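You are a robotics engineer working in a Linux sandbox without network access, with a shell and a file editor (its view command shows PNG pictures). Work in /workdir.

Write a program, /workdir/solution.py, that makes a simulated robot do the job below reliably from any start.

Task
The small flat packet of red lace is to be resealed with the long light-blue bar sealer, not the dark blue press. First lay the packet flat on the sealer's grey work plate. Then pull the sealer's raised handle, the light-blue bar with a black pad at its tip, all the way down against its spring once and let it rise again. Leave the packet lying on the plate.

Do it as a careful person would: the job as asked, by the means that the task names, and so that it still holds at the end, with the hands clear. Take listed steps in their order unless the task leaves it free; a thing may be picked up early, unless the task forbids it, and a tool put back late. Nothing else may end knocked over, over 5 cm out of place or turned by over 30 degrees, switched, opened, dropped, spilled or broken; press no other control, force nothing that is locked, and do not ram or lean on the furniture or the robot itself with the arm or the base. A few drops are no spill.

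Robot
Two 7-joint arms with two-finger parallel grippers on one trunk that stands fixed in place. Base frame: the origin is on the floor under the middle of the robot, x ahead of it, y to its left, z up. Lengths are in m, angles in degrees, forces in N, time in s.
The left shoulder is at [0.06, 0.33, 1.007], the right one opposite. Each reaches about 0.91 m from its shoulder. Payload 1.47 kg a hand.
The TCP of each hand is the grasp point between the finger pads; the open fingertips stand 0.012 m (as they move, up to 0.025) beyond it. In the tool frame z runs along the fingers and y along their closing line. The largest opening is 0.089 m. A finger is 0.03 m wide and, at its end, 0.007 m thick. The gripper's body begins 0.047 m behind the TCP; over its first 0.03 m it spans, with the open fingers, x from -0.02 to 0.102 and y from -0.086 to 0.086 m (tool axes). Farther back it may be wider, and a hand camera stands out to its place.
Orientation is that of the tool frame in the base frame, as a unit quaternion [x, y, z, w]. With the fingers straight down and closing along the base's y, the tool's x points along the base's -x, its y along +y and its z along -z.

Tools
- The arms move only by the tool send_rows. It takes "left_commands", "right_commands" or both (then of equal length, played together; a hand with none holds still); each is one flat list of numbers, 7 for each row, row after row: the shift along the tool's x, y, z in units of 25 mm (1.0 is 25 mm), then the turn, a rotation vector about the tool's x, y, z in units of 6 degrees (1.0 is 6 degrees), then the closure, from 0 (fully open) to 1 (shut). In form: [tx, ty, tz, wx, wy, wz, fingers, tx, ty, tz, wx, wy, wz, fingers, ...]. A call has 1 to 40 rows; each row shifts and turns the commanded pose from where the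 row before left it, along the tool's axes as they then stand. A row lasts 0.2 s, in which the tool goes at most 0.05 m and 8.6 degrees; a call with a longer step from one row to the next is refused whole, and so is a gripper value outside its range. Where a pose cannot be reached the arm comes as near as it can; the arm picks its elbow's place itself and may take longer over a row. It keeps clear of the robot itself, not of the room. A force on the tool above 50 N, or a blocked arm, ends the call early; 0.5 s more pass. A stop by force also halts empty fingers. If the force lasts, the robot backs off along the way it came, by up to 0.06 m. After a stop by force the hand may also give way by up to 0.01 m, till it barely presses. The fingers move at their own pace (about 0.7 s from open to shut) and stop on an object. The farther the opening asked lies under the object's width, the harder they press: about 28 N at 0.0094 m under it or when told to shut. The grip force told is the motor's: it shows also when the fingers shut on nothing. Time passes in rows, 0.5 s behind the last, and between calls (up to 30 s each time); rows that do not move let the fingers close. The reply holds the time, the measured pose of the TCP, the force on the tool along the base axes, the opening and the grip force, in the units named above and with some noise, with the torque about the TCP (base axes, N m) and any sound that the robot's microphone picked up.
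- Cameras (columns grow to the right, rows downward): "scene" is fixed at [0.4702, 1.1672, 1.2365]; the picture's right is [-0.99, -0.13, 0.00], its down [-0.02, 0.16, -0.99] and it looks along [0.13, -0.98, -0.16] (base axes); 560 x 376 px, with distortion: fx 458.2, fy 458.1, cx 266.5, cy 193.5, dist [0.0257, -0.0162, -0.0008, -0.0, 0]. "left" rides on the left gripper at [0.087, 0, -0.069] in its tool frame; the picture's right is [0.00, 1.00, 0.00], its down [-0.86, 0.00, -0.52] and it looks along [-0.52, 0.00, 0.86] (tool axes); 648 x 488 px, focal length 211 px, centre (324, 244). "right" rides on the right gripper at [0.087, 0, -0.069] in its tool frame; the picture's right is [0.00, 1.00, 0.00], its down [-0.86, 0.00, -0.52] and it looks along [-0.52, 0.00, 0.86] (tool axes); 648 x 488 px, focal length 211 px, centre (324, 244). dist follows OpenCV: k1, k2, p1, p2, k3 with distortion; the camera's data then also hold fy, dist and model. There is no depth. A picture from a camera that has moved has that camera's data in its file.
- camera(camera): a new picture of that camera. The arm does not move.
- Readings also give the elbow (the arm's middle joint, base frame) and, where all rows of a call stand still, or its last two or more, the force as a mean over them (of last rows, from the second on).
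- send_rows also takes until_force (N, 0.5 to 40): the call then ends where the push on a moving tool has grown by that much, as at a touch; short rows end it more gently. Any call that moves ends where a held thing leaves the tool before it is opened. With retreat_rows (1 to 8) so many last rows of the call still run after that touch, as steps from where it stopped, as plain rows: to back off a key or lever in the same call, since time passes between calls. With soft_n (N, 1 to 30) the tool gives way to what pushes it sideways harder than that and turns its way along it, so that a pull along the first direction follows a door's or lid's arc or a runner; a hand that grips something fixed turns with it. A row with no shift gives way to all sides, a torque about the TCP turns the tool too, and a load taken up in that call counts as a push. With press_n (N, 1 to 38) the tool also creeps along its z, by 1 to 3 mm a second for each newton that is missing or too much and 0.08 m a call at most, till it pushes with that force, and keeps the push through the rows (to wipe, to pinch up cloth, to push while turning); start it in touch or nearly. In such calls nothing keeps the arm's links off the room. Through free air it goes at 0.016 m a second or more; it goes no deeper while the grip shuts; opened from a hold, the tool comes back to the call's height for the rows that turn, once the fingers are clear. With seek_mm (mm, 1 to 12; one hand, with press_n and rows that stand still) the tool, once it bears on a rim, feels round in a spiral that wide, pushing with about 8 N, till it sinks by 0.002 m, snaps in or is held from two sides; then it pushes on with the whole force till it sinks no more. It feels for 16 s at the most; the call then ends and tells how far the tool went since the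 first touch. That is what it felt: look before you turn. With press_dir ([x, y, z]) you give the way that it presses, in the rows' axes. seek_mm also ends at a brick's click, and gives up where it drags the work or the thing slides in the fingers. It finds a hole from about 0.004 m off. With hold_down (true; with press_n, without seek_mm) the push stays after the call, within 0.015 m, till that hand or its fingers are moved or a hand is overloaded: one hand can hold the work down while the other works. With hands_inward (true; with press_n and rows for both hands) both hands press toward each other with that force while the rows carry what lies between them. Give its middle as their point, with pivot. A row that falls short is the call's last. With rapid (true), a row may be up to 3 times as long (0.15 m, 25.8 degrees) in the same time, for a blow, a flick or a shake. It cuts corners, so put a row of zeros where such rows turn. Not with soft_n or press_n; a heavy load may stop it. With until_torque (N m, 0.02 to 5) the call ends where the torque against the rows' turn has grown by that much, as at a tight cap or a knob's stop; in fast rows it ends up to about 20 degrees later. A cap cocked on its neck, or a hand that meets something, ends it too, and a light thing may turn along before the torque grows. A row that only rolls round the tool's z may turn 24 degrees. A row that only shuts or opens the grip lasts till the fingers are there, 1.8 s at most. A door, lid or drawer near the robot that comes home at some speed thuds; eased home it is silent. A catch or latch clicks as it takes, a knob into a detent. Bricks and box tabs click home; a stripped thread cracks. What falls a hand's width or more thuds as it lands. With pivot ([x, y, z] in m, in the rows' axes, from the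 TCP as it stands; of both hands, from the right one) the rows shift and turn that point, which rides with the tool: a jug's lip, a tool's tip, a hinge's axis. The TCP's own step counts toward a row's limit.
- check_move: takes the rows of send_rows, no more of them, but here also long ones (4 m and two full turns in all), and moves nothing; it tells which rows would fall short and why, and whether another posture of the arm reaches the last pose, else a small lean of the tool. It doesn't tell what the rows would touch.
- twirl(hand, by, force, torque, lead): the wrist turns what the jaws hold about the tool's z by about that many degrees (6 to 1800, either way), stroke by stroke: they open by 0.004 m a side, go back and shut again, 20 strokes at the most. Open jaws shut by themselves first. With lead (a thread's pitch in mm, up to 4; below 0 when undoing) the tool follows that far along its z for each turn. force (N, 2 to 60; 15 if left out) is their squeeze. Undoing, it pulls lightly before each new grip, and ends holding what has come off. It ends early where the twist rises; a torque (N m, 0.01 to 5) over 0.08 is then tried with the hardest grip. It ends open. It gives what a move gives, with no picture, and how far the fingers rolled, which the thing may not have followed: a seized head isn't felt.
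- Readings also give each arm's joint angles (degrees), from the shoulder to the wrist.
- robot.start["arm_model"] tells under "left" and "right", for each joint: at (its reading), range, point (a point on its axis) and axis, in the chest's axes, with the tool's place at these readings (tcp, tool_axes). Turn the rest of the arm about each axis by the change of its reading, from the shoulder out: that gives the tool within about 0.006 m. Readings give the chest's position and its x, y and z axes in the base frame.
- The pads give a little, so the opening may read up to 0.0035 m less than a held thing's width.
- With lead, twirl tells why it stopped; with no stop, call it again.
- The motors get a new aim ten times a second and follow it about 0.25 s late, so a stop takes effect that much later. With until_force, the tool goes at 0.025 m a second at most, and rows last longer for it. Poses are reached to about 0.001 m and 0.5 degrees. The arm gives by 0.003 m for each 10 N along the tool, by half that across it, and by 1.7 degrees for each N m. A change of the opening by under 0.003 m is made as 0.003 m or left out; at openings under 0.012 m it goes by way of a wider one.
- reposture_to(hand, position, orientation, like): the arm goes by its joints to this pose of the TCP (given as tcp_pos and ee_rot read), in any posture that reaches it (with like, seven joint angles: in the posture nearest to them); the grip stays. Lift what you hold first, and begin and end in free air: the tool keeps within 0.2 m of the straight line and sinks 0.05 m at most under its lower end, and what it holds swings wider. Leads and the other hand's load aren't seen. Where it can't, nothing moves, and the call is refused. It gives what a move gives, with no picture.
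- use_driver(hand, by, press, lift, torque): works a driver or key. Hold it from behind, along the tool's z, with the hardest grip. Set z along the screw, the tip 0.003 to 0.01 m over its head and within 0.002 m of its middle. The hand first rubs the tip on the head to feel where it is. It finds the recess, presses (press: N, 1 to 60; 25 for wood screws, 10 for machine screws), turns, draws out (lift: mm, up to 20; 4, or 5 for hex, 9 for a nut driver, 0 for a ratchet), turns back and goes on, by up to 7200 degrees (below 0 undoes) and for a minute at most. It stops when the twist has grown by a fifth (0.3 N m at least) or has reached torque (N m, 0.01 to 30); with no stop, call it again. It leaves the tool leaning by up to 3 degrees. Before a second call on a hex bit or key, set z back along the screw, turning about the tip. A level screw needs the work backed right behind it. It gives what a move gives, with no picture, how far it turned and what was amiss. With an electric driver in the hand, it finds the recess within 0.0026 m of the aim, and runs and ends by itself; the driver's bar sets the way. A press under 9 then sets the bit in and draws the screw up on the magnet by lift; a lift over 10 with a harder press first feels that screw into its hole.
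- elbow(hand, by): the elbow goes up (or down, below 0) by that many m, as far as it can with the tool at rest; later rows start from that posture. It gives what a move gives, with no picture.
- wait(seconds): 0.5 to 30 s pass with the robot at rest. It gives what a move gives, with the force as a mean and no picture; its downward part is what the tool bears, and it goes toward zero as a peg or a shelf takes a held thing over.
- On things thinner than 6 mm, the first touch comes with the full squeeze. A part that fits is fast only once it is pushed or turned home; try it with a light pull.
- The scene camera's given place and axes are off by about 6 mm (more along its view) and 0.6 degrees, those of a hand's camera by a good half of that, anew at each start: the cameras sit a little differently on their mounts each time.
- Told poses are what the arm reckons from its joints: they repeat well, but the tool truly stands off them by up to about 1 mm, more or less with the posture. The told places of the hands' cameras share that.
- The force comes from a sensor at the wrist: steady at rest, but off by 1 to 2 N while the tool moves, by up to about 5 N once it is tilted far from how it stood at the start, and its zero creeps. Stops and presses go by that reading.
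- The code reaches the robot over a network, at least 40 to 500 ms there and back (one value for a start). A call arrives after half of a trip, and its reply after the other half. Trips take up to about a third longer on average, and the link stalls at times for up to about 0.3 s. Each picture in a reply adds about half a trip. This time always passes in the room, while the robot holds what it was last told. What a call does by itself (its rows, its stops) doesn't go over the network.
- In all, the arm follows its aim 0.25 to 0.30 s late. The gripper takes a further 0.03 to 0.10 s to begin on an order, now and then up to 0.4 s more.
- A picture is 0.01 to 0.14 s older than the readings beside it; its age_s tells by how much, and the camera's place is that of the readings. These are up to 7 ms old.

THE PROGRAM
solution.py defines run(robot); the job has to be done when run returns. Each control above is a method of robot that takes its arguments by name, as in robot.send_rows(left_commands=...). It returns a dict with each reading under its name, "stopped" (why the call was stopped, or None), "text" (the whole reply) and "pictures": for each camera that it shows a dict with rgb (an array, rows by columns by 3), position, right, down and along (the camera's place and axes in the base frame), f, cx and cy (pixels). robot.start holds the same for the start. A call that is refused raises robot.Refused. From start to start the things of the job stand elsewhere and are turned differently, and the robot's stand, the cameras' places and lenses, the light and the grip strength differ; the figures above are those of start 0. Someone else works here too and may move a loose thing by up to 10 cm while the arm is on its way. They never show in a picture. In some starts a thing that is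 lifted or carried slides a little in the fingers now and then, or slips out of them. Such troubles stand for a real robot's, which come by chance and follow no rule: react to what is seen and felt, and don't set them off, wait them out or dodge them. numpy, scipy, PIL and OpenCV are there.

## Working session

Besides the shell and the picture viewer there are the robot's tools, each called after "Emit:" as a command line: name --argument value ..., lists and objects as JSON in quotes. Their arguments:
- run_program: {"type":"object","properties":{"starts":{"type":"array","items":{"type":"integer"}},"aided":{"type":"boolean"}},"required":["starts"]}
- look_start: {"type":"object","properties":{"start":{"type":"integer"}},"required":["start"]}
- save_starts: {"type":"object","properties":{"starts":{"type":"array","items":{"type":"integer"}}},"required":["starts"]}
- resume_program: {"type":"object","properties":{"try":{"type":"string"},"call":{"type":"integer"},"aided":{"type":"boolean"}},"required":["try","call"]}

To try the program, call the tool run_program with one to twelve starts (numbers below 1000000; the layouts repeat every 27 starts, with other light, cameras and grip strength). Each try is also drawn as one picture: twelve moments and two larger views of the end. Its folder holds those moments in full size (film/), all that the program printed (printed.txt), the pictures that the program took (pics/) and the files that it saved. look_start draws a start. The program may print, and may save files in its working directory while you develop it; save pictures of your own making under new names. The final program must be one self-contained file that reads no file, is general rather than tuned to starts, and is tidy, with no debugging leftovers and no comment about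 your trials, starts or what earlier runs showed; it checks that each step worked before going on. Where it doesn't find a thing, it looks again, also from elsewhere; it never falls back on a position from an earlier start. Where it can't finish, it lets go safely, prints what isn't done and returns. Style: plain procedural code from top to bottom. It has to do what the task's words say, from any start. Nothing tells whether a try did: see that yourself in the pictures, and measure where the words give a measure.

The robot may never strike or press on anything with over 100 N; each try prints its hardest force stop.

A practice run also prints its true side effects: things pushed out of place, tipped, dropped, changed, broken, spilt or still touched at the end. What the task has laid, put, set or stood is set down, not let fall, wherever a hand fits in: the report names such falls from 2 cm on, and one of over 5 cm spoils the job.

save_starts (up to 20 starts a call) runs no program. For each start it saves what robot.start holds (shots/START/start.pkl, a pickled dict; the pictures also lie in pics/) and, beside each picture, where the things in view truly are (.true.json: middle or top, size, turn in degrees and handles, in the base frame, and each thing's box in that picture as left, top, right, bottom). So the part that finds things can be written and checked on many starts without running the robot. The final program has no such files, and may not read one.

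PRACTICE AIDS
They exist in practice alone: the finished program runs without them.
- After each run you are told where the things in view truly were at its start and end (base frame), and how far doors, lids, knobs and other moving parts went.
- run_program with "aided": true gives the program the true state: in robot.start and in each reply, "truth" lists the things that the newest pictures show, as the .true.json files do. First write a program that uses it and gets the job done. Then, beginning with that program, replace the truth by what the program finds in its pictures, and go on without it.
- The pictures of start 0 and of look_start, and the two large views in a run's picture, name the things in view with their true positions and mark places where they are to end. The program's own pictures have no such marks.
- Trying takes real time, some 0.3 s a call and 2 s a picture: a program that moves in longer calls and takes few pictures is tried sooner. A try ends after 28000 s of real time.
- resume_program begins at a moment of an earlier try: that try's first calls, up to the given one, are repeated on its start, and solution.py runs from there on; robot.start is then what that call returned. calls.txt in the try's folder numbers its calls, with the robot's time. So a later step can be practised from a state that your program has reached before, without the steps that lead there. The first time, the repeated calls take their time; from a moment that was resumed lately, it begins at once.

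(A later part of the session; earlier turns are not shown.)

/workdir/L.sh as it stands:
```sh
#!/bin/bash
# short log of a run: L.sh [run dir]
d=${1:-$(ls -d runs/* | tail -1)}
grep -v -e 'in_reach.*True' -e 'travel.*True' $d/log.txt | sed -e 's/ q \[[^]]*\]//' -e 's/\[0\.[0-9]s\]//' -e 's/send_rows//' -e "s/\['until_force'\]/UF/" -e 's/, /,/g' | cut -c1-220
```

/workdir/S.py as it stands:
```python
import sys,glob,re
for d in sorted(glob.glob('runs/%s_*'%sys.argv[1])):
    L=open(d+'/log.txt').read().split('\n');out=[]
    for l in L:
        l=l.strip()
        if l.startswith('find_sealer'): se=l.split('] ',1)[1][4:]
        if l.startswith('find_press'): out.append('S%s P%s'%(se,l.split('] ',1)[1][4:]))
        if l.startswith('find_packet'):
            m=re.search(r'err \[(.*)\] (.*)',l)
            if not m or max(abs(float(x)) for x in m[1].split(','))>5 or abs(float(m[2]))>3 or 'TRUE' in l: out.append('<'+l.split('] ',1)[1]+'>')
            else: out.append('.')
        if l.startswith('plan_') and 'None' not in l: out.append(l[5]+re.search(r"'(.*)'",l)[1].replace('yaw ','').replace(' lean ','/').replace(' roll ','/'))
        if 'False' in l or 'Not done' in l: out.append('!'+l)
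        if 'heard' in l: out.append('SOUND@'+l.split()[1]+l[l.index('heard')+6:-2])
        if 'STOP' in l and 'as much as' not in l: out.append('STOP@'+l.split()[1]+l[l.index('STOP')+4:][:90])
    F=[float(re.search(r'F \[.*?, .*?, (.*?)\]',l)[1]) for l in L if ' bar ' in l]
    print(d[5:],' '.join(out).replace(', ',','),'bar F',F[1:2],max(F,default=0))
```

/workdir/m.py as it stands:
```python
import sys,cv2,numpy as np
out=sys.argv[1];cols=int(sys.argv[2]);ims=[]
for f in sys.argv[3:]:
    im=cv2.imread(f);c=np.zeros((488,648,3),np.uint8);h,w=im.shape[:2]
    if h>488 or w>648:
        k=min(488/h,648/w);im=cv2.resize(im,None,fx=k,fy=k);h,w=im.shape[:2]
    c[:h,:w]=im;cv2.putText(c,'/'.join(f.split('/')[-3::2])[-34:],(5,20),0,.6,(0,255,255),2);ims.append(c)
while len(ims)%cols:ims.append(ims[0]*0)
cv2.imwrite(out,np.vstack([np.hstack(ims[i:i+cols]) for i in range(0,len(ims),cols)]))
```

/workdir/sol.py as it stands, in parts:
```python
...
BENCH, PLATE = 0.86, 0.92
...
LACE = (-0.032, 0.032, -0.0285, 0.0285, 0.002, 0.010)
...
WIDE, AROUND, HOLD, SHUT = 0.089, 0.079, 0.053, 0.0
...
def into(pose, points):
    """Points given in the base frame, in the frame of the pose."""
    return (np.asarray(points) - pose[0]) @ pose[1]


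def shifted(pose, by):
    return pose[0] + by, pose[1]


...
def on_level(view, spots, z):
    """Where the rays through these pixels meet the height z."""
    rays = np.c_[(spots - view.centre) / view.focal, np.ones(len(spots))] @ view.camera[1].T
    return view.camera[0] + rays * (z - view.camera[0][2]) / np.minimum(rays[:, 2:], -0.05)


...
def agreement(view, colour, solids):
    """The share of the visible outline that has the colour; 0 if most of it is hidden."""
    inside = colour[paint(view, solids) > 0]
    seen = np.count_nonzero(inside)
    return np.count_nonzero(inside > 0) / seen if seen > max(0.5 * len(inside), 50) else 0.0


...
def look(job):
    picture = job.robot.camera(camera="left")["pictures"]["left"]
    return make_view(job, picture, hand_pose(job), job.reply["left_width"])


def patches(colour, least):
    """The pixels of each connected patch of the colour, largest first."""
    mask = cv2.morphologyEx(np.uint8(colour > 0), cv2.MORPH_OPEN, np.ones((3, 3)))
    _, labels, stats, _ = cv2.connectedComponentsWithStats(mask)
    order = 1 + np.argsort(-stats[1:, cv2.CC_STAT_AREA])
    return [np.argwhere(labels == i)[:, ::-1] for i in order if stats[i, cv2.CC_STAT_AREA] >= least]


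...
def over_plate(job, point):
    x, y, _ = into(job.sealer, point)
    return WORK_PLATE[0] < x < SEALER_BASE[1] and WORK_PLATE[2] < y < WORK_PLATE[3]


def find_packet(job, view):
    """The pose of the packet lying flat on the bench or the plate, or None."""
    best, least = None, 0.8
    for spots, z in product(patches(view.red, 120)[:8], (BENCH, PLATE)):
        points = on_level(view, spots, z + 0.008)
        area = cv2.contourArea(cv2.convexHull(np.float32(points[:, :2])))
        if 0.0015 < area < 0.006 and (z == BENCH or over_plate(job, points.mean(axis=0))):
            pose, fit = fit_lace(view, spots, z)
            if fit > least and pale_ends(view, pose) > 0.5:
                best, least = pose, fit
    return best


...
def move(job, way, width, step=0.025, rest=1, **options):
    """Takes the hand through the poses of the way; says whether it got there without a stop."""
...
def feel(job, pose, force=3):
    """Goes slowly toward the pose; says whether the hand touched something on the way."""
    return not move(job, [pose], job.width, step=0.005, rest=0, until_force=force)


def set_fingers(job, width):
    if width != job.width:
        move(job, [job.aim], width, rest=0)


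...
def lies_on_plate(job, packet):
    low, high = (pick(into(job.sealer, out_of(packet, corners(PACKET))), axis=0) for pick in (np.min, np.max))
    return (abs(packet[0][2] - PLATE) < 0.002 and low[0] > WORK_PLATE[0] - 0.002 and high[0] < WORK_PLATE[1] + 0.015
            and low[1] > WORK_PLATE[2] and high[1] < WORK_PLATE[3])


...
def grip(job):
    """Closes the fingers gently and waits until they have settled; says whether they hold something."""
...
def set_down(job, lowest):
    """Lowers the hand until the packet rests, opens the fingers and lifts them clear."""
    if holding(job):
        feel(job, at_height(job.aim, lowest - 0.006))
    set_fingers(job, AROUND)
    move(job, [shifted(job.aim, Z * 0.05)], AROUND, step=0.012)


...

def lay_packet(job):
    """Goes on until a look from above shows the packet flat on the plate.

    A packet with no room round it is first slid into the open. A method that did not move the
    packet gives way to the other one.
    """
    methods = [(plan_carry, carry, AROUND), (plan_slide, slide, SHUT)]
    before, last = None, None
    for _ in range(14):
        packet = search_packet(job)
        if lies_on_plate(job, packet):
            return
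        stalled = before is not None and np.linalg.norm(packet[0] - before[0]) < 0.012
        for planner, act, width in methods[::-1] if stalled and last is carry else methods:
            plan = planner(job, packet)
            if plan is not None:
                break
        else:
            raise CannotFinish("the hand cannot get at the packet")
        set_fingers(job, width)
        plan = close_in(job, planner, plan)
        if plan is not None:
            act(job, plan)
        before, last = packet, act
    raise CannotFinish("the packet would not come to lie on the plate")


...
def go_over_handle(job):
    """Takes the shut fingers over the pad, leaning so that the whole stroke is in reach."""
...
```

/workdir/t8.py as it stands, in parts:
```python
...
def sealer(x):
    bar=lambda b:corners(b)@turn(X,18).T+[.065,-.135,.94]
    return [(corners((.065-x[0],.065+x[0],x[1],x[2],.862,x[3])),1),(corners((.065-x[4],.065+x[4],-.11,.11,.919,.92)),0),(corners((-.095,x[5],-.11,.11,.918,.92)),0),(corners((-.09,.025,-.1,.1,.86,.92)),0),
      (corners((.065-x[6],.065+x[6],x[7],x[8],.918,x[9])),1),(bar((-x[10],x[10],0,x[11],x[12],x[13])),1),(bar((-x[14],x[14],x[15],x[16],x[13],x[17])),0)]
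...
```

Emit:
run_program --starts '[39,41,29,30,32,37]' --aided true

```text
start 39: the program ran to its end; ended at 156 s after 78 calls; force stops 0; side effects: none; picture: runs/015_start39/film.png
truly, at the start (base frame, m): lace pack middle [0.802, 0.208, 0.865], turned 21.0 degrees; sealer jaw top [0.641, 0.503, 0.92], turned -94.0 degrees; impulse sealer bar middle [0.707, 0.516, 0.99], turned to -0.0 degrees (shut 0.0, open 18.0); embossing roller crank middle [0.588, -0.431, 1.003], turned to 0.0 degrees (shut 0.0, open 360.0); embossing folder middle [0.453, -0.261, 0.909], turned to -0.0 degrees (shut 0.0, open 80.0); embossing roller sliding bed middle [0.46, -0.261, 0.897], slid to 0.0 (shut 0.0, open 0.285); embossing roller roller middle [0.6, -0.271, 0.936], turned to 0.0 degrees (shut 0.0, open 360.0)
truly, at the end (base frame, m): lace pack middle [0.608, 0.466, 0.924], turned 85.0 degrees; sealer jaw top [0.641, 0.503, 0.92], turned -94.0 degrees; impulse sealer bar middle [0.707, 0.516, 0.99], turned to -0.0 degrees (shut 0.0, open 18.0); taped kraft box middle [0.423, 0.463, 0.875], turned -90.0 degrees; impulse sealer timer dial middle [0.645, 0.352, 0.9], turned to 0.0 degrees (shut 0.0, open 120.0); taped kraft box middle [0.432, 0.588, 0.875], turned -86.0 degrees; impulse sealer middle [0.645, 0.487, 0.912], turned -94.0 degrees; embossing roller crank middle [0.588, -0.431, 1.003], turned to 0.0 degrees (shut 0.0, open 360.0); embossing folder middle [0.453, -0.261, 0.909], turned to -0.0 degrees (shut 0.0, open 80.0); embossing roller sliding bed middle [0.46, -0.261, 0.897], slid to 0.0 (shut 0.0, open 0.285); rubber stamp middle [0.442, 0.723, 0.899], turned -104.0 degrees; embossing roller roller middle [0.6,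 -0.271, 0.936], turned to 0.0 degrees (shut 0.0, open 360.0); hot foil press ram middle [0.621, 0.088, 1.0], slid to -0.0 (shut -0.002, open 0.058); leather tag middle [0.44, 0.151, 0.862], turned -89.0 degrees; hot foil press lever middle [0.648, 0.086, 1.234], turned to -0.0 degrees (shut 0.0, open 62.0); impulse sealer cord middle [0.858, 0.445, 0.882]
truly, parts that move: impulse sealer bar turns from 0 (shut) to 18 (open) degrees: -0 at the start, -0 to 18 on the way, -0 at the end; embossing roller crank turns from 0 (shut) to 360 (open) degrees: 0 at the start, 0 to 0 on the way, 0 at the end; embossing folder turns from 0 (shut) to 80 (open) degrees: -0 at the start, -0 to -0 on the way, -0 at the end; embossing roller sliding bed slides from 0 (shut) to 285 (open) mm: 0 at the start, 0 to 0 on the way, 0 at the end; embossing roller roller turns from 0 (shut) to 360 (open) degrees: 0 at the start, 0 to 0 on the way, 0 at the end; hot foil press lever turns from 0 (shut) to 62 (open) degrees: -0 at the start, -0 to -0 on the way, -0 at the end; hot foil press ram slides from -2 (shut) to 58 (open) mm: -0 at the start, -0 to -0 on the way, -0 at the end; impulse sealer timer dial turns from 0 (shut) to 120 (open) degrees: 0 at the start, 0 to 0 on the way, 0 at the end
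['Done: the packet lies on the plate; the handle went down once and is up again.']

start 41: the program ran to its end; ended at 139 s after 66 calls; force stops 0; side effects: none; picture: runs/015_start41/film.png
truly, at the start (base frame, m): lace pack middle [0.606, 0.181, 0.865], turned -87.0 degrees; sealer jaw top [0.554, 0.491, 0.92], turned -92.0 degrees; impulse sealer bar middle [0.62, 0.507, 0.99], turned to -0.0 degrees (shut 0.0, open 18.0); hot foil press lever middle [0.577, 0.075, 1.234], turned to -0.0 degrees (shut 0.0, open 62.0); hot foil press ram middle [0.55, 0.076, 1.0], slid to -0.0 (shut -0.002, open 0.058); leather tag middle [0.363, 0.042, 0.862], turned -82.0 degrees; leather tag middle [0.366, 0.132, 0.862], turned -87.0 degrees; hot foil press power switch middle [0.586, -0.033, 0.937], slid to 0.0 (shut 0.0, open 0.016); taped kraft box middle [0.338, 0.443, 0.875], turned -88.0 degrees; embossing folder middle [0.395, -0.279, 0.909], turned to -0.0 degrees (shut 0.0, open 80.0)
truly, at the end (base frame, m): lace pack middle [0.519, 0.452, 0.924], turned -92.0 degrees; sealer jaw top [0.554, 0.491, 0.92], turned -92.0 degrees; impulse sealer bar middle [0.62, 0.507, 0.99], turned to -0.0 degrees (shut 0.0, open 18.0); taped kraft box middle [0.338, 0.443, 0.875], turned -88.0 degrees; impulse sealer timer dial middle [0.564, 0.34, 0.9], turned to 0.0 degrees (shut 0.0, open 120.0); taped kraft box middle [0.342, 0.568, 0.875], turned -84.0 degrees; impulse sealer middle [0.559, 0.476, 0.912], turned -92.0 degrees; embossing folder middle [0.395, -0.279, 0.909], turned to -0.0 degrees (shut 0.0, open 80.0); embossing roller sliding bed middle [0.402, -0.279, 0.897], slid to 0.0 (shut 0.0, open 0.285); embossing roller crank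 middle [0.536, -0.444, 1.003], turned to 0.0 degrees (shut 0.0, open 360.0); rubber stamp middle [0.347, 0.703, 0.899], turned -102.0 degrees; embossing roller roller middle [0.542, -0.284, 0.936], turned to 0.0 degrees (shut 0.0, open 360.0); leather tag middle [0.366, 0.132, 0.862], turned -87.0 degrees; hot foil press ram middle [0.55, 0.076, 1.0], slid to -0.0 (shut -0.002, open 0.058); hot foil press lever middle [0.577, 0.075, 1.234], turned to -0.0 degrees (shut 0.0, open 62.0); impulse sealer cord middle [0.773, 0.441, 0.882]
truly, parts that move: impulse sealer bar turns from 0 (shut) to 18 (open) degrees: -0 at the start, -0 to 18 on the way, -0 at the end; hot foil press lever turns from 0 (shut) to 62 (open) degrees: -0 at the start, -0 to -0 on the way, -0 at the end; hot foil press ram slides from -2 (shut) to 58 (open) mm: -0 at the start, -0 to -0 on the way, -0 at the end; hot foil press power switch slides from 0 (shut) to 16 (open) mm: 0 at the start, 0 to 0 on the way, 0 at the end; embossing folder turns from 0 (shut) to 80 (open) degrees: -0 at the start, -0 to -0 on the way, -0 at the end; embossing roller sliding bed slides from 0 (shut) to 285 (open) mm: 0 at the start, 0 to 0 on the way, 0 at the end; embossing roller crank turns from 0 (shut) to 360 (open) degrees: 0 at the start, 0 to 0 on the way, 0 at the end; embossing roller roller turns from 0 (shut) to 360 (open) degrees: 0 at the start, 0 to 0 on the way, 0 at the end
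['Done: the packet lies on the plate; the handle went down once and is up again.']

start 29: the program ran to its end; ended at 154 s after 88 calls; force stops 0; side effects: none; picture: runs/015_start29/film.png
truly, at the start (base frame, m): lace pack middle [0.495, 0.228, 0.865], turned 10.0 degrees; sealer jaw top [0.521, 0.514, 0.92], turned -92.0 degrees; impulse sealer bar middle [0.587, 0.531, 0.99], turned to -0.0 degrees (shut 0.0, open 18.0); hot foil press lever middle [0.545, 0.098, 1.234], turned to -0.0 degrees (shut 0.0, open 62.0); hot foil press ram middle [0.518, 0.099, 1.0], slid to -0.0 (shut -0.002, open 0.058); leather tag middle [0.332, 0.065, 0.862], turned -82.0 degrees; leather tag middle [0.335, 0.155, 0.862], turned -87.0 degrees; hot foil press power switch middle [0.554, -0.009, 0.937], slid to 0.0 (shut 0.0, open 0.016); embossing folder middle [0.365, -0.256, 0.909], turned to -0.0 degrees (shut 0.0, open 80.0); taped kraft box middle [0.304, 0.466, 0.875], turned -88.0 degrees; embossing roller sliding bed middle [0.372, -0.256, 0.897], slid to 0.0 (shut 0.0, open 0.285); embossing roller roller middle [0.512, -0.261, 0.936], turned to 0.0 degrees (shut 0.0, open 360.0)
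truly, at the end (base frame, m): lace pack middle [0.491, 0.516, 0.924], turned 88.0 degrees; sealer jaw top [0.521, 0.514, 0.92], turned -92.0 degrees; impulse sealer bar middle [0.587, 0.531, 0.99], turned to -0.0 degrees (shut 0.0, open 18.0); taped kraft box middle [0.304, 0.466, 0.875], turned -88.0 degrees; impulse sealer timer dial middle [0.531, 0.364, 0.9], turned to 0.0 degrees (shut 0.0, open 120.0); taped kraft box middle [0.308, 0.591, 0.875], turned -84.0 degrees; impulse sealer middle [0.526, 0.499, 0.912], turned -92.0 degrees; embossing folder middle [0.365, -0.256, 0.909], turned to -0.0 degrees (shut 0.0, open 80.0); embossing roller crank middle [0.506, -0.42, 1.003], turned to 0.0 degrees (shut 0.0, open 360.0); embossing roller sliding bed middle [0.372, -0.256, 0.897], slid to 0.0 (shut 0.0, open 0.285); rubber stamp middle [0.313, 0.726, 0.899], turned -102.0 degrees; embossing roller roller middle [0.512, -0.261, 0.936], turned to 0.0 degrees (shut 0.0, open 360.0); hot foil press ram middle [0.518, 0.099, 1.0], slid to -0.0 (shut -0.002, open 0.058); leather tag middle [0.335, 0.155, 0.862], turned -87.0 degrees; hot foil press lever middle [0.545, 0.098, 1.234], turned to -0.0 degrees (shut 0.0, open 62.0); impulse sealer cord middle [0.74, 0.466, 0.882]
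truly, parts that move: impulse sealer bar turns from 0 (shut) to 18 (open) degrees: -0 at the start, -0 to 18 on the way, -0 at the end; hot foil press lever turns from 0 (shut) to 62 (open) degrees: -0 at the start, -0 to -0 on the way, -0 at the end; hot foil press ram slides from -2 (shut) to 58 (open) mm: -0 at the start, -0 to -0 on the way, -0 at the end; hot foil press power switch slides from 0 (shut) to 16 (open) mm: 0 at the start, 0 to 0 on the way, 0 at the end; embossing folder turns from 0 (shut) to 80 (open) degrees: -0 at the start, -0 to -0 on the way, -0 at the end; embossing roller sliding bed slides from 0 (shut) to 285 (open) mm: 0 at the start, 0 to 0 on the way, 0 at the end; embossing roller roller turns from 0 (shut) to 360 (open) degrees: 0 at the start, 0 to 0 on the way, 0 at the end; embossing roller crank turns from 0 (shut) to 360 (open) degrees: 0 at the start, 0 to 0 on the way, 0 at the end
['Done: the packet lies on the plate; the handle went down once and is up again.']

start 30: the program ran to its end; ended at 83 s after 49 calls; force stops 0; side effects: none; picture: runs/015_start30/film.png
truly, at the start (base frame, m): lace pack middle [0.607, 0.283, 0.865], turned -172.0 degrees; sealer jaw top [0.471, 0.55, 0.92], turned -87.0 degrees; impulse sealer bar middle [0.535, 0.572, 0.99], turned to -0.0 degrees (shut 0.0, open 18.0); hot foil press lever middle [0.527, 0.137, 1.234], turned to -0.0 degrees (shut 0.0, open 62.0); hot foil press ram middle [0.5, 0.136, 1.0], slid to -0.0 (shut -0.002, open 0.058); leather tag middle [0.317, 0.088, 0.862], turned -77.0 degrees; hot foil press power switch middle [0.545, 0.031, 0.937], slid to 0.0 (shut 0.0, open 0.016); leather tag middle [0.313, 0.177, 0.862], turned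 -82.0 degrees; embossing folder middle [0.375, -0.23, 0.909], turned to -0.0 degrees (shut 0.0, open 80.0); embossing roller sliding bed middle [0.381, -0.23, 0.897], slid to 0.0 (shut 0.0, open 0.285); embossing roller roller middle [0.521, -0.224, 0.936], turned to 0.0 degrees (shut 0.0, open 360.0); taped kraft box middle [0.259, 0.485, 0.875], turned -83.0 degrees
truly, at the end (base frame, m): lace pack middle [0.44, 0.549, 0.924], turned -88.0 degrees; sealer jaw top [0.471, 0.55, 0.92], turned -87.0 degrees; impulse sealer bar middle [0.535, 0.572, 0.99], turned to -0.0 degrees (shut 0.0, open 18.0); taped kraft box middle [0.259, 0.485, 0.875], turned -83.0 degrees; impulse sealer timer dial middle [0.493, 0.401, 0.9], turned to 0.0 degrees (shut 0.0, open 120.0); taped kraft box middle [0.253, 0.61, 0.875], turned -79.0 degrees; impulse sealer middle [0.477, 0.535, 0.912], turned -87.0 degrees; embossing roller crank middle [0.529, -0.383, 1.003], turned to 0.0 degrees (shut 0.0, open 360.0); embossing folder middle [0.375, -0.23, 0.909], turned to -0.0 degrees (shut 0.0, open 80.0); embossing roller sliding bed middle [0.381, -0.23, 0.897], slid to 0.0 (shut 0.0, open 0.285); rubber stamp middle [0.247, 0.745, 0.899], turned -97.0 degrees; embossing roller roller middle [0.521, -0.224, 0.936], turned to 0.0 degrees (shut 0.0, open 360.0); hot foil press ram middle [0.5, 0.136, 1.0], slid to -0.0 (shut -0.002, open 0.058); leather tag middle [0.313, 0.177, 0.862], turned -82.0 degrees; hot foil press lever middle [0.527, 0.137, 1.234], turned to -0.0 degrees (shut 0.0, open 62.0); impulse sealer cord middle [0.693, 0.519, 0.882]
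truly, parts that move: impulse sealer bar turns from 0 (shut) to 18 (open) degrees: -0 at the start, -0 to 18 on the way, -0 at the end; hot foil press lever turns from 0 (shut) to 62 (open) degrees: -0 at the start, -0 to -0 on the way, -0 at the end; hot foil press ram slides from -2 (shut) to 58 (open) mm: -0 at the start, -0 to -0 on the way, -0 at the end; hot foil press power switch slides from 0 (shut) to 16 (open) mm: 0 at the start, 0 to 0 on the way, 0 at the end; embossing folder turns from 0 (shut) to 80 (open) degrees: -0 at the start, -0 to -0 on the way, -0 at the end; embossing roller sliding bed slides from 0 (shut) to 285 (open) mm: 0 at the start, 0 to 0 on the way, 0 at the end; embossing roller roller turns from 0 (shut) to 360 (open) degrees: 0 at the start, 0 to 0 on the way, 0 at the end; embossing roller crank turns from 0 (shut) to 360 (open) degrees: 0 at the start, 0 to 0 on the way, 0 at the end
['Done: the packet lies on the plate; the handle went down once and is up again.']

start 32: the program ran to its end; ended at 116 s after 63 calls; force stops 0; side effects: none; picture: runs/015_start32/film.png
truly, at the start (base frame, m): lace pack middle [0.541, 0.31, 0.865], turned -11.0 degrees; sealer jaw top [0.493, 0.563, 0.92], turned -83.0 degrees; impulse sealer bar middle [0.555, 0.589, 0.99], turned to -0.0 degrees (shut 0.0, open 18.0); hot foil press lever middle [0.578, 0.155, 1.234], turned to -0.0 degrees (shut 0.0, open 62.0); hot foil press ram middle [0.55, 0.152, 1.0], slid to -0.0 (shut -0.002, open 0.058); leather tag middle [0.371, 0.091, 0.862], turned -73.0 degrees; impulse sealer timer dial middle [0.525, 0.416, 0.9], turned to 0.0 degrees (shut 0.0, open 120.0); taped kraft box middle [0.285, 0.484, 0.875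], turned -79.0 degrees; leather tag middle [0.361, 0.181, 0.862], turned -78.0 degrees; impulse sealer middle [0.499, 0.549, 0.912], turned -83.0 degrees; hot foil press power switch middle [0.602, 0.051, 0.937], slid to 0.0 (shut 0.0, open 0.016); taped kraft box middle [0.271, 0.608, 0.875], turned -75.0 degrees; embossing folder middle [0.451, -0.222, 0.909], turned to -0.0 degrees (shut 0.0, open 80.0); embossing roller sliding bed middle [0.458, -0.221, 0.897], slid to 0.0 (shut 0.0, open 0.285); embossing roller roller middle [0.597, -0.205, 0.936], turned to 0.0 degrees (shut 0.0, open 360.0)
truly, at the end (base frame, m): lace pack middle [0.465, 0.521, 0.924], turned -84.0 degrees; sealer jaw top [0.493, 0.563, 0.92], turned -83.0 degrees; impulse sealer bar middle [0.555, 0.589, 0.99], turned to -0.0 degrees (shut 0.0, open 18.0); taped kraft box middle [0.285, 0.484, 0.875], turned -79.0 degrees; impulse sealer timer dial middle [0.525, 0.416, 0.9], turned to 0.0 degrees (shut 0.0, open 120.0); taped kraft box middle [0.271, 0.608, 0.875], turned -75.0 degrees; impulse sealer middle [0.499, 0.549, 0.912], turned -83.0 degrees; embossing folder middle [0.451, -0.222, 0.909], turned to -0.0 degrees (shut 0.0, open 80.0); rubber stamp middle [0.256, 0.742, 0.899], turned -93.0 degrees; embossing roller sliding bed middle [0.458, -0.221, 0.897], slid to 0.0 (shut 0.0, open 0.285); embossing roller crank middle [0.615, -0.363, 1.003], turned to 0.0 degrees (shut 0.0, open 360.0); leather tag middle [0.361, 0.181, 0.862], turned -78.0 degrees; hot foil press ram middle [0.55, 0.152, 1.0], slid to -0.0 (shut -0.002, open 0.058); hot foil press lever middle [0.578, 0.155, 1.234], turned to -0.0 degrees (shut 0.0, open 62.0); embossing roller roller middle [0.597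, -0.205, 0.936], turned to 0.0 degrees (shut 0.0, open 360.0); impulse sealer cord middle [0.716, 0.547, 0.882]
truly, parts that move: impulse sealer bar turns from 0 (shut) to 18 (open) degrees: -0 at the start, -0 to 18 on the way, -0 at the end; hot foil press lever turns from 0 (shut) to 62 (open) degrees: -0 at the start, -0 to -0 on the way, -0 at the end; hot foil press ram slides from -2 (shut) to 58 (open) mm: -0 at the start, -0 to -0 on the way, -0 at the end; impulse sealer timer dial turns from 0 (shut) to 120 (open) degrees: 0 at the start, 0 to 0 on the way, 0 at the end; hot foil press power switch slides from 0 (shut) to 16 (open) mm: 0 at the start, 0 to 0 on the way, 0 at the end; embossing folder turns from 0 (shut) to 80 (open) degrees: -0 at the start, -0 to -0 on the way, -0 at the end; embossing roller sliding bed slides from 0 (shut) to 285 (open) mm: 0 at the start, 0 to 0 on the way, 0 at the end; embossing roller roller turns from 0 (shut) to 360 (open) degrees: 0 at the start, 0 to 0 on the way, 0 at the end
['Done: the packet lies on the plate; the handle went down once and is up again.']

start 37: the program ran to its end; ended at 125 s after 71 calls; force stops 0; side effects: none; picture: runs/015_start37/film.png
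truly, at the start (base frame, m): lace pack middle [0.671, 0.276, 0.865], turned 115.0 degrees; sealer jaw top [0.665, 0.576, 0.92], turned -85.0 degrees; impulse sealer bar middle [0.728, 0.6, 0.99], turned to -0.0 degrees (shut 0.0, open 18.0); taped kraft box middle [0.455, 0.504, 0.875], turned -81.0 degrees; hot foil press lever middle [0.736, 0.166, 1.234], turned to -0.0 degrees (shut 0.0, open 62.0); leather tag middle [0.527, 0.109, 0.862], turned -75.0 degrees
truly, at the end (base frame, m): lace pack middle [0.637, 0.535, 0.924], turned 94.0 degrees; sealer jaw top [0.665, 0.576, 0.92], turned -85.0 degrees; impulse sealer bar middle [0.728, 0.6, 0.99], turned to -0.0 degrees (shut 0.0, open 18.0); taped kraft box middle [0.455, 0.504, 0.875], turned -81.0 degrees; impulse sealer timer dial middle [0.692, 0.428, 0.9], turned to 0.0 degrees (shut 0.0, open 120.0); taped kraft box middle [0.445, 0.629, 0.875], turned -77.0 degrees; impulse sealer middle [0.671, 0.562, 0.912], turned -85.0 degrees; rubber stamp middle [0.434, 0.763, 0.899], turned -95.0 degrees; hot foil press ram middle [0.708, 0.163, 1.0], slid to -0.0 (shut -0.002, open 0.058); leather tag middle [0.52, 0.198, 0.862], turned -80.0 degrees; hot foil press lever middle [0.736, 0.166, 1.234], turned to -0.0 degrees (shut 0.0, open 62.0); impulse sealer cord middle [0.888, 0.553, 0.882]; parcel scale tare button middle [0.672, 0.848, 0.879], slid to -0.0 (shut 0.0, open 0.002); impulse sealer plug middle [0.96, 0.585, 0.99], turned -85.0 degrees
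truly, parts that move: impulse sealer bar turns from 0 (shut) to 18 (open) degrees: -0 at the start, -0 to 18 on the way, -0 at the end; hot foil press lever turns from 0 (shut) to 62 (open) degrees: -0 at the start, -0 to -0 on the way, -0 at the end; hot foil press ram slides from -2 (shut) to 58 (open) mm: -0 at the start, -0 to -0 on the way, -0 at the end; impulse sealer timer dial turns from 0 (shut) to 120 (open) degrees: 0 at the start, 0 to 0 on the way, 0 at the end; parcel scale tare button slides from 0 (shut) to 2 (open) mm: -0 at the start, -0 to -0 on the way, -0 at the end; poly tubing drawer slides from 0 (shut) to 336 (open) mm: 0 at the start, 0 to 0 on the way, 0 at the end
['Done: the packet lies on the plate; the handle went down once and is up again.']
```

```bash
cd /workdir && python3 S.py 015
```

```text
015_start29 S[2.1,1.0,0.0] -0.6 P[-1.9,-1.5,0.0] -1.3 . s11/28/-20 . s16/26/-30 . c-79/0/-0 . c-77/0/-0 STOP@62.3 stopped in row 22 (left hand): the held thing left the tool; the commanded pose is now th . c-14/0/-0 . c-14/0/-0 . c-15/15/-0 . c-15/15/-0 . . SOUND@137.1 thud . bar F [5.3] 22.6
015_start30 S[0.2,0.9,0.0] -0.3 P[-1.0,-0.2,0.0] -0.8 . c-84/15/-0 . c-83/15/-0 . . . bar F [5.0] 22.1
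015_start32 S[-1.6,-0.2,0.0] -1.1 P[-3.3,-1.9,0.0] -1.1 . s-0/30/-0 . s0/15/-0 . c74/0/-0 . c75/0/-0 . . SOUND@99.8 thud . bar F [4.8] 19.2
015_start37 S[1.0,1.1,0.0] -0.7 P[-1.7,-2.3,0.0] -0.7 . s19/42/-20 . s19/42/-20 . c22/0/-0 . c21/0/-0 . <at [-0.045,-0.066,0.86] yaw 89 err [-12.0,-27.0,-59.0] 89.3> . . SOUND@108.0 thud . bar F [9.5] 25.1
015_start39 S[2.0,-1.1,0.0] -1.2 P[-3.0,-3.2,0.0] -1.0 . s6/29/-10 . s6/29/-10 . s3/15/-10 . s3/15/-10 . c-62/0/-0 . c-64/0/-0 . . . bar F [4.3] 16.9
015_start41 S[-1.2,-0.7,0.0] -0.5 P[-0.1,-2.4,0.0] -1.0 . s5/14/-20 . s5/14/-20 . c7/0/-0 . c5/0/-0 . . . bar F [7.9] 27.5
```

```bash
cd /workdir && ls runs | tail -8 && ./L.sh runs/015_start29 | sed -n '22,70p' | grep -v ' bar '; ls runs/015_start29/pics/*left.png runs/015_start37/pics/*left.png | tr '\n' ' '
```

```text
013_start6
014_start1
015_start29
015_start30
015_start32
015_start37
015_start39
015_start41
t 40.2  n=6  p [0.4054,0.2789,0.9451] F [-0.9,0.3,-0.4] w 0.0000 g 19   
t 43.1  n=10  p [0.3853,0.31,1.1604] F [-0.3,0.0,-0.5] w 0.0000 g 19   
t 44.7  n=1  p [0.3853,0.3099,1.1602] F [-0.5,-0.1,-0.3] w 0.0888 g 0   
  find_packet at [-0.105,-0.25,0.86] yaw -79 err [3.0,1.0,0.0] -2.1
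  plan_carry ('yaw -79 lean 0 roll -0',[[-0.105,-0.25,0.882],[-0.105,-0.25,0.918],[-0.109,-0.25,0.918],[-0.109,-0.25,0.96],[-0.029,-0.04,0.96],[-0.029,-0.04,0.942]])
t 46.6  n=1  p [0.3853,0.3099,1.1602] F [-0.4,0.0,-0.5] w 0.0789 g 0   
t 50.0  n=13  p [0.4067,0.27,0.9311] F [-0.1,0.2,0.0] w 0.0789 g 0   
  find_packet at [-0.107,-0.253,0.86] yaw -77 err [1.0,-3.0,0.0] -0.6
  plan_carry ('yaw -77 lean 0 roll -0',[[-0.107,-0.253,0.882],[-0.107,-0.253,0.918],[-0.109,-0.25,0.918],[-0.109,-0.25,0.96],[-0.029,-0.04,0.96],[-0.029,-0.04,0.942]])
t 52.0  n=2  p [0.4064,0.2663,0.9309] F [0.0,0.4,-0.3] w 0.0789 g 0   
t 54.8  n=10 UF p [0.4065,0.266,0.8822] F [-0.2,0.0,-0.4] w 0.0789 g 0   
t 56.0  n=1  p [0.4071,0.2658,0.8849] F [-1.1,0.6,4.1] w 0.0548 g 5   
t 57.2 wait n=0  p [0.4071,0.2658,0.8849] F [-0.4,0.2,4.2] w 0.0548 g 6   
  grip True
t 62.3  n=38  p [0.4042,0.27,0.9594] F [0.1,0.4,0.1] w 0.0528 g 0  STOP stopped in row 22 (left hand): the held thing left the tool; the commanded pose is now the measured one 
t 63.5  n=1  p [0.4042,0.2701,0.9593] F [-0.1,0.1,-0.1] w 0.0789 g 0   
t 65.4  n=6  p [0.404,0.2701,1.0099] F [-0.2,0.2,-0.3] w 0.0789 g 0   
t 67.8  n=8  p [0.3847,0.3107,1.16] F [-0.7,-0.1,-0.8] w 0.0789 g 0   
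t 69.0  n=1  p [0.3844,0.3104,1.1599] F [-0.2,0.2,-0.8] w 0.0888 g 0   
  find_packet at [-0.109,-0.248,0.86] yaw -14 err [4.0,1.0,0.0] -1.3
  plan_slide None
  plan_carry ('yaw -14 lean 0 roll -0',[[-0.109,-0.248,0.882],[-0.109,-0.248,0.918],[-0.109,-0.25,0.918],[-0.109,-0.25,0.96],[-0.029,-0.04,0.96],[-0.029,-0.04,0.942]])
t 70.9  n=1  p [0.3844,0.3104,1.1599] F [-0.3,0.2,-0.8] w 0.0789 g 0   
t 73.8  n=11  p [0.4031,0.2693,0.9322] F [-0.1,-0.1,0.0] w 0.0789 g 0   
  find_packet at [-0.11,-0.25,0.86] yaw -14 err [3.0,-1.0,0.0] -1.7
  plan_carry ('yaw -14 lean 0 roll -0',[[-0.11,-0.25,0.882],[-0.11,-0.25,0.918],[-0.109,-0.25,0.918],[-0.109,-0.25,0.96],[-0.029,-0.04,0.96],[-0.029,-0.04,0.942]])
t 75.7  n=2  p [0.403,0.2694,0.9321] F [0.0,0.1,-0.2] w 0.0789 g 0   
t 78.8  n=11 UF p [0.4041,0.2696,0.887] F [-0.4,0.0,0.3] w 0.0789 g 0  STOP stopped in row 11 (left hand): the force on the tool changed by as much as was asked; the commanded pose now l 
t 80.6  n=5  p [0.4022,0.27,0.9324] F [-0.2,0.0,-0.3] w 0.0789 g 0   
t 83.5  n=11  p [0.3829,0.3118,1.1597] F [-0.5,-0.1,-0.8] w 0.0789 g 0   
t 84.7  n=1  p [0.3828,0.3117,1.1596] F [-0.7,0.1,-0.7] w 0.0888 g 0   
  find_packet at [-0.144,-0.17,0.86] yaw -15 err [4.0,0.0,0.0] -1.2
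  plan_carry ('yaw -15 lean 15 roll -0',[[-0.149,-0.168,0.885],[-0.149,-0.168,0.921],[-0.115,-0.248,0.921],[-0.115,-0.25,0.963],[-0.034,0.0,0.963],[-0.034,0.0,0.945]])
t 86.6  n=1  p [0.3828,0.3117,1.1596] F [-0.7,0.0,-0.7] w 0.0789 g 0   
t 89.5  n=11  p [0.3674,0.3516,0.9347] F [-0.5,0.0,-0.4] w 0.0789 g 0   
  find_packet at [-0.145,-0.172,0.86] yaw -15 err [3.0,-2.0,0.0] -1.2
  plan_carry ('yaw -15 lean 15 roll -0',[[-0.151,-0.17,0.885],[-0.151,-0.17,0.921],[-0.115,-0.248,0.921],[-0.115,-0.25,0.963],[-0.034,0.0,0.963],[-0.034,0.0,0.945]])
t 91.4  n=2  p [0.3658,0.3512,0.9351] F [-0.4,-0.2,-0.4] w 0.0789 g 0   
t 94.4  n=11 UF p [0.3655,0.3513,0.8846] F [-0.6,0.0,-0.3] w 0.0789 g 0   
t 95.6  n=1  p [0.366,0.3513,0.8866] F [-1.1,0.0,3.1] w 0.0548 g 5   
t 96.8 wait n=0  p [0.366,0.3513,0.8866] F [-1.1,-0.1,2.6] w 0.0548 g 5   
  grip True
t 104.0  n=32  p [0.4884,0.5164,0.9621] F [-0.4,0.1,-0.8] w 0.0548 g 4   
t 105.6  n=5 UF p [0.4884,0.5166,0.9523] F [-0.5,0.0,-0.3] w 0.0548 g 5  STOP stopped in row 4 (left hand): the force on the tool changed by as much as was asked; the commanded pose now li 
t 106.8  n=1  p [0.4885,0.5166,0.9523] F [-0.4,0.0,-0.6] w 0.0792 g 0   
t 108.8  n=6  p [0.4886,0.5169,1.0027] F [-0.6,-0.2,-0.5] w 0.0792 g 0   
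t 111.2  n=8  p [0.3899,0.4708,1.1199] F [-0.5,0.1,-1.0] w 0.0792 g 0   
t 112.4  n=1  p [0.39,0.4708,1.1199] F [-0.6,0.0,-0.9] w 0.0888 g 0   
  find_packet at [-0.03,-0.0,0.92] yaw -0 err [3.0,-0.0,1.0] -0.4
runs/015_start29/pics/000_left.png runs/015_start29/pics/005_left.png runs/015_start29/pics/007_left.png runs/015_start29/pics/010_left.png runs/015_start29/pics/015_left.png runs/015_start29/pics/029_left.png runs/015_start29/pics/034_left.png runs/015_start29/pics/048_left.png runs/015_start29/pics/053_left.png runs/015_start29/pics/061_left.png runs/015_start29/pics/066_left.png runs/015_start29/pics/081_left.png runs/015_start29/pics/086_left.png runs/015_start29/pics/108_left.png runs/015_start29/pics/110_left.png runs/015_start37/pics/000_left.png runs/015_start37/pics/005_left.png runs/015_start37/pics/007_left.png runs/015_start37/pics/010_left.png runs/015_start37/pics/015_left.png runs/015_start37/pics/030_left.png runs/015_start37/pics/035_left.png runs/015_start37/pics/050_left.png runs/015_start37/pics/055_left.png runs/015_start37/pics/058_left.png runs/015_start37/pics/063_left.png runs/015_start37/pics/088_left.png runs/015_start37/pics/090_left.png 
```

```bash
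cd /workdir && python3 m.py view/a.png 2 runs/015_start37/pics/0{55,58}_left.png runs/015_start29/pics/0{48,86}_left.png
```

```text
(no output)
```

View /workdir/view/a.png

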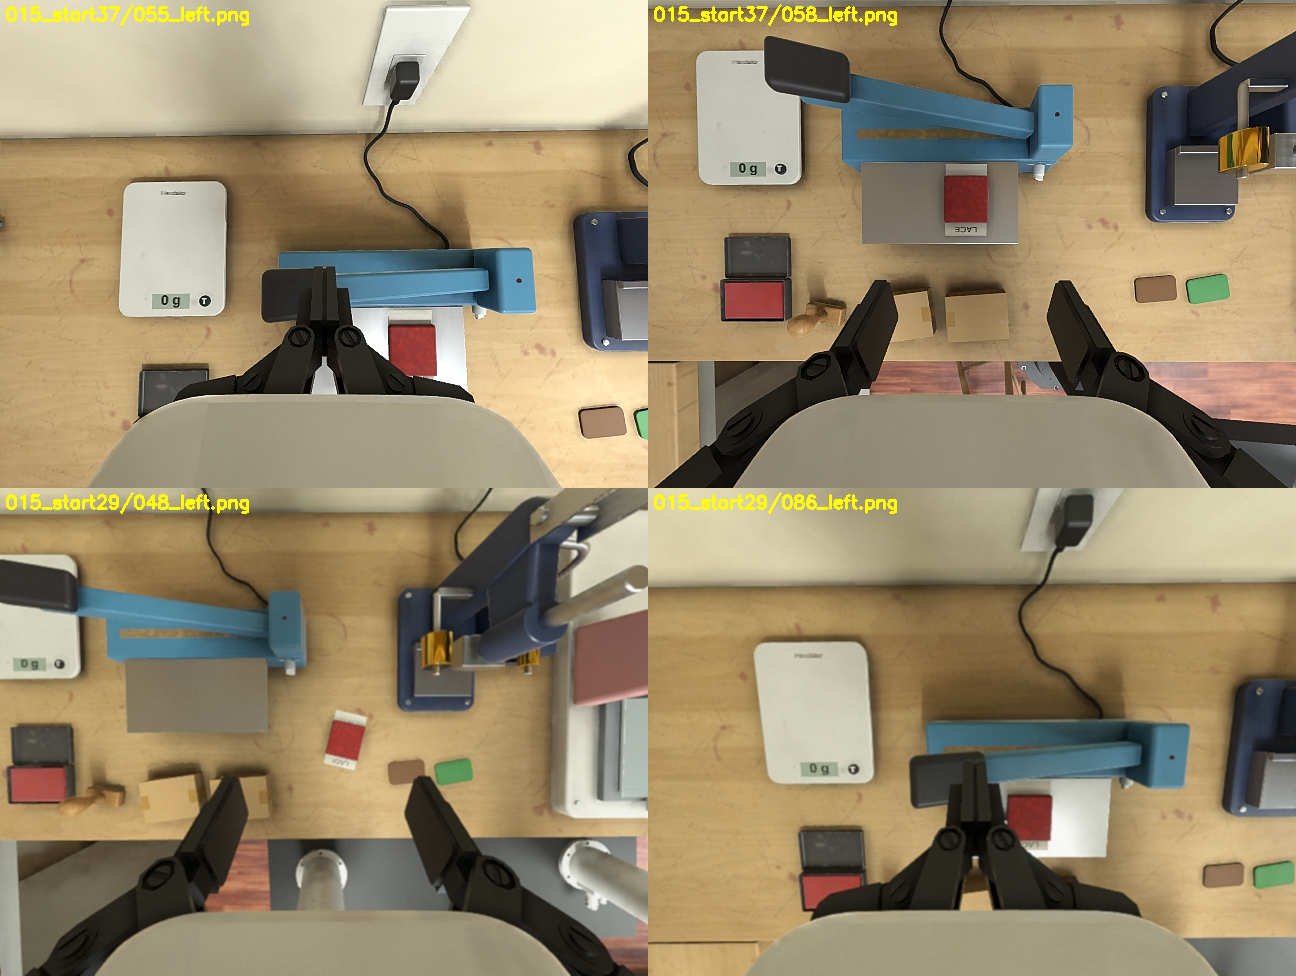

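```bash
cd /workdir && python3 - <<'EOF'
s=open('sol.py').read()
def sub(a,b):
    global s
    assert s.count(a)==1,(s.count(a),a)
    s=s.replace(a,b)
sub('''    for spots, z in product(patches(view.red, 120)[:8], (BENCH, PLATE)):
        points = on_level(view, spots, z + 0.008)
        area = cv2.contourArea(cv2.convexHull(np.float32(points[:, :2])))
        if 0.0015 < area < 0.006 and (z == BENCH or over_plate(job, points.mean(axis=0))):
''','''    for spots in patches(view.red, 120)[:8]:
        z = PLATE if over_plate(job, on_level(view, spots, PLATE + 0.008).mean(axis=0)) else BENCH
        area = cv2.contourArea(cv2.convexHull(np.float32(on_level(view, spots, z + 0.008)[:, :2])))
        if 0.0015 < area < 0.006:
''')
sub('''        if lies_on_plate(job, packet):
            return
''','''        if lies_on_plate(job, packet):
            return packet
''')
sub('''            lay_packet(job)
            arc = go_over_handle(job)
            packet = find_packet(job, look(job))
            if packet is not None and lies_on_plate(job, packet):
                break
''','''            packet = lay_packet(job)
            arc = go_over_handle(job)
            view = look(job)
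            if agreement(view, view.red, [(packet, LACE, 1)]) > 0.6:
                break
''')
open('sol.py','w').write(s)
EOF
cat > drop.txt <<'EOF'

_carry=carry;_n=[0]
def carry(job,plan):
    if _n[0]: return _carry(job,plan)
    if feel(job, plan[1]) or not grip(job): return set_down(job,plan[1][0][2])
    _n[0]=1
    v={0:-0.131,1:-0.121,2:-0.114}[int(round(job.sealer[0][1]*1000+_K))%3] if 0 else _V(job)
    a,b=plan[-3],plan[-2];va,vb=into(job.sealer,a[0])[1],into(job.sealer,b[0])[1]
    move(job,plan[2:-2]+[(a[0]+(b[0]-a[0])*(v-va)/(vb-va),b[1])],HOLD,step=0.015)
    set_fingers(job,AROUND);move(job,[shifted(job.aim,Z*.05)],AROUND)
def _V(job):
    x=_S['T']['sealer jaw']['top'][0]
    return -0.131 if x<0.5 else -0.122 if x<0.6 else -0.115
EOF
cat sol.py dbg.txt drop.txt > solution.py
```

```text
(no output)
```

Emit:
run_program --starts '[22,6,0]' --aided true

```text
start 22: the program ran to its end; ended at 52 s after 34 calls; force stops 0; side effects: none; picture: runs/016_start22/film.png
truly, at the start (base frame, m): lace pack middle [0.297, 0.236, 0.865], turned 97.0 degrees; sealer jaw top [0.468, 0.51, 0.92], turned -87.0 degrees; impulse sealer bar middle [0.532, 0.532, 0.99], turned to -0.0 degrees (shut 0.0, open 18.0); hot foil press lever middle [0.528, 0.097, 1.234], turned to -0.0 degrees (shut 0.0, open 62.0); hot foil press ram middle [0.5, 0.096, 1.0], slid to -0.0 (shut -0.002, open 0.058); leather tag middle [0.318, 0.046, 0.862], turned -77.0 degrees; leather tag middle [0.313, 0.136, 0.862], turned -82.0 degrees; hot foil press power switch middle [0.546, -0.009, 0.937], slid to 0.0 (shut 0.0, open 0.016); taped kraft box middle [0.257, 0.443, 0.875], turned -83.0 degrees; embossing folder middle [0.378, -0.271, 0.909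], turned to -0.0 degrees (shut 0.0, open 80.0); embossing roller sliding bed middle [0.385, -0.271, 0.897], slid to 0.0 (shut 0.0, open 0.285)
truly, at the end (base frame, m): 
truly, parts that move: impulse sealer bar turns from 0 (shut) to 18 (open) degrees: -0 at the start, -0 to -0 on the way, -0 at the end; hot foil press lever turns from 0 (shut) to 62 (open) degrees: -0 at the start, -0 to -0 on the way, -0 at the end; hot foil press ram slides from -2 (shut) to 58 (open) mm: -0 at the start, -0 to -0 on the way, -0 at the end; hot foil press power switch slides from 0 (shut) to 16 (open) mm: 0 at the start, 0 to 0 on the way, 0 at the end; embossing folder turns from 0 (shut) to 80 (open) degrees: -0 at the start, -0 to -0 on the way, -0 at the end; embossing roller sliding bed slides from 0 (shut) to 285 (open) mm: 0 at the start, 0 to 0 on the way, 0 at the end; embossing roller crank turns from 0 (shut) to 360 (open) degrees: 0 at the start, 0 to 0 on the way, 0 at the end; embossing roller roller turns from 0 (shut) to 360 (open) degrees: 0 at the start, 0 to 0 on the way, 0 at the end
['Not done: laying the packet on the plate, pulling the handle down and letting it rise (the packet is nowhere to be seen).']

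start 6: the program ran to its end; ended at 69 s after 48 calls; force stops 0; side effects: none; picture: runs/016_start6/film.png
truly, at the start (base frame, m): lace pack middle [0.31, 0.323, 0.865], turned -125.0 degrees; sealer jaw top [0.577, 0.478, 0.92], turned -94.0 degrees; impulse sealer bar middle [0.643, 0.492, 0.99], turned to -0.0 degrees (shut 0.0, open 18.0); hot foil press lever middle [0.584, 0.062, 1.234], turned to -0.0 degrees (shut 0.0, open 62.0); hot foil press ram middle [0.556, 0.064, 1.0], slid to -0.0 (shut -0.002, open 0.058); leather tag middle [0.369, 0.037, 0.862], turned -84.0 degrees; taped kraft box middle [0.359, 0.439, 0.875], turned -90.0 degrees; leather tag middle [0.376, 0.127, 0.862], turned -89.0 degrees; hot foil press power switch middle [0.588, -0.046, 0.937], slid to 0.0 (shut 0.0, open 0.016); taped kraft box middle [0.368, 0.564, 0.875], turned -86.0 degrees; embossing folder middle [0.388, -0.285, 0.909], turned to -0.0 degrees (shut 0.0, open 80.0); impulse sealer timer dial middle [0.581, 0.327, 0.9], turned to 0.0 degrees (shut 0.0, open 120.0); embossing roller sliding bed middle [0.395, -0.286, 0.897], slid to 0.0 (shut 0.0, open 0.285); impulse sealer middle [0.581, 0.463, 0.912], turned -94.0 degrees
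truly, at the end (base frame, m): 
truly, parts that move: impulse sealer bar turns from 0 (shut) to 18 (open) degrees: -0 at the start, -0 to -0 on the way, -0 at the end; hot foil press lever turns from 0 (shut) to 62 (open) degrees: -0 at the start, -0 to -0 on the way, -0 at the end; hot foil press ram slides from -2 (shut) to 58 (open) mm: -0 at the start, -0 to -0 on the way, -0 at the end; hot foil press power switch slides from 0 (shut) to 16 (open) mm: 0 at the start, 0 to 0 on the way, 0 at the end; embossing folder turns from 0 (shut) to 80 (open) degrees: -0 at the start, -0 to -0 on the way, -0 at the end; impulse sealer timer dial turns from 0 (shut) to 120 (open) degrees: 0 at the start, 0 to 0 on the way, 0 at the end; embossing roller sliding bed slides from 0 (shut) to 285 (open) mm: 0 at the start, 0 to 0 on the way, 0 at the end; embossing roller crank turns from 0 (shut) to 360 (open) degrees: 0 at the start, 0 to 0 on the way, 0 at the end
['Not done: laying the packet on the plate, pulling the handle down and letting it rise (the packet is nowhere to be seen).']

start 0: the program ran to its end; ended at 59 s after 37 calls; force stops 0; side effects: none; picture: runs/016_start0/film.png
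truly, at the start (base frame, m): lace pack middle [0.453, 0.266, 0.865], turned -92.0 degrees; sealer jaw top [0.712, 0.477, 0.92], turned -95.0 degrees; impulse sealer bar middle [0.779, 0.49, 0.99], turned to -0.0 degrees (shut 0.0, open 18.0); leather tag middle [0.497, 0.039, 0.862], turned -85.0 degrees; hot foil press lever middle [0.713, 0.06, 1.234], turned to -0.0 degrees (shut 0.0, open 62.0); leather tag middle [0.506, 0.129, 0.862], turned -90.0 degrees; hot foil press ram middle [0.685, 0.063, 1.0], slid to -0.0 (shut -0.002, open 0.058)
truly, at the end (base frame, m): lace pack middle [0.64, 0.37, 0.924], turned -96.0 degrees; sealer jaw top [0.712, 0.477, 0.92], turned -95.0 degrees; impulse sealer bar middle [0.779, 0.49, 0.99], turned to -0.0 degrees (shut 0.0, open 18.0); taped kraft box middle [0.493, 0.441, 0.875], turned -91.0 degrees; taped kraft box middle [0.505, 0.566, 0.875], turned -87.0 degrees; impulse sealer timer dial middle [0.714, 0.326, 0.9], turned to 0.0 degrees (shut 0.0, open 120.0); impulse sealer middle [0.716, 0.461, 0.912], turned -95.0 degrees; rubber stamp middle [0.517, 0.7, 0.899], turned -105.0 degrees; embossing folder middle [0.512, -0.283, 0.909], turned to -0.0 degrees (shut 0.0, open 80.0); embossing roller sliding bed middle [0.519, -0.284, 0.897], slid to 0.0 (shut 0.0, open 0.285); leather tag middle [0.506, 0.129, 0.862], turned -90.0 degrees; hot foil press ram middle [0.685, 0.063, 1.0], slid to -0.0 (shut -0.002, open 0.058); hot foil press lever middle [0.713, 0.06, 1.234], turned to -0.0 degrees (shut 0.0, open 62.0); impulse sealer cord middle [0.928, 0.416, 0.882]; embossing roller crank middle [0.644, -0.455, 1.003], turned to 0.0 degrees (shut 0.0, open 360.0); impulse sealer plug middle [1.005, 0.435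, 0.99], turned -95.0 degrees
truly, parts that move: impulse sealer bar turns from 0 (shut) to 18 (open) degrees: -0 at the start, -0 to -0 on the way, -0 at the end; hot foil press lever turns from 0 (shut) to 62 (open) degrees: -0 at the start, -0 to -0 on the way, -0 at the end; hot foil press ram slides from -2 (shut) to 58 (open) mm: -0 at the start, -0 to -0 on the way, -0 at the end; embossing folder turns from 0 (shut) to 80 (open) degrees: -0 at the start, -0 to -0 on the way, -0 at the end; embossing roller sliding bed slides from 0 (shut) to 285 (open) mm: 0 at the start, 0 to 0 on the way, 0 at the end; embossing roller crank turns from 0 (shut) to 360 (open) degrees: 0 at the start, 0 to 0 on the way, 0 at the end; impulse sealer timer dial turns from 0 (shut) to 120 (open) degrees: 0 at the start, 0 to 0 on the way, 0 at the end; hot foil press power switch slides from 0 (shut) to 16 (open) mm: 0 at the start, 0 to 0 on the way, 0 at the end
['Not done: laying the packet on the plate, pulling the handle down and letting it rise (the packet is nowhere to be seen).']
```

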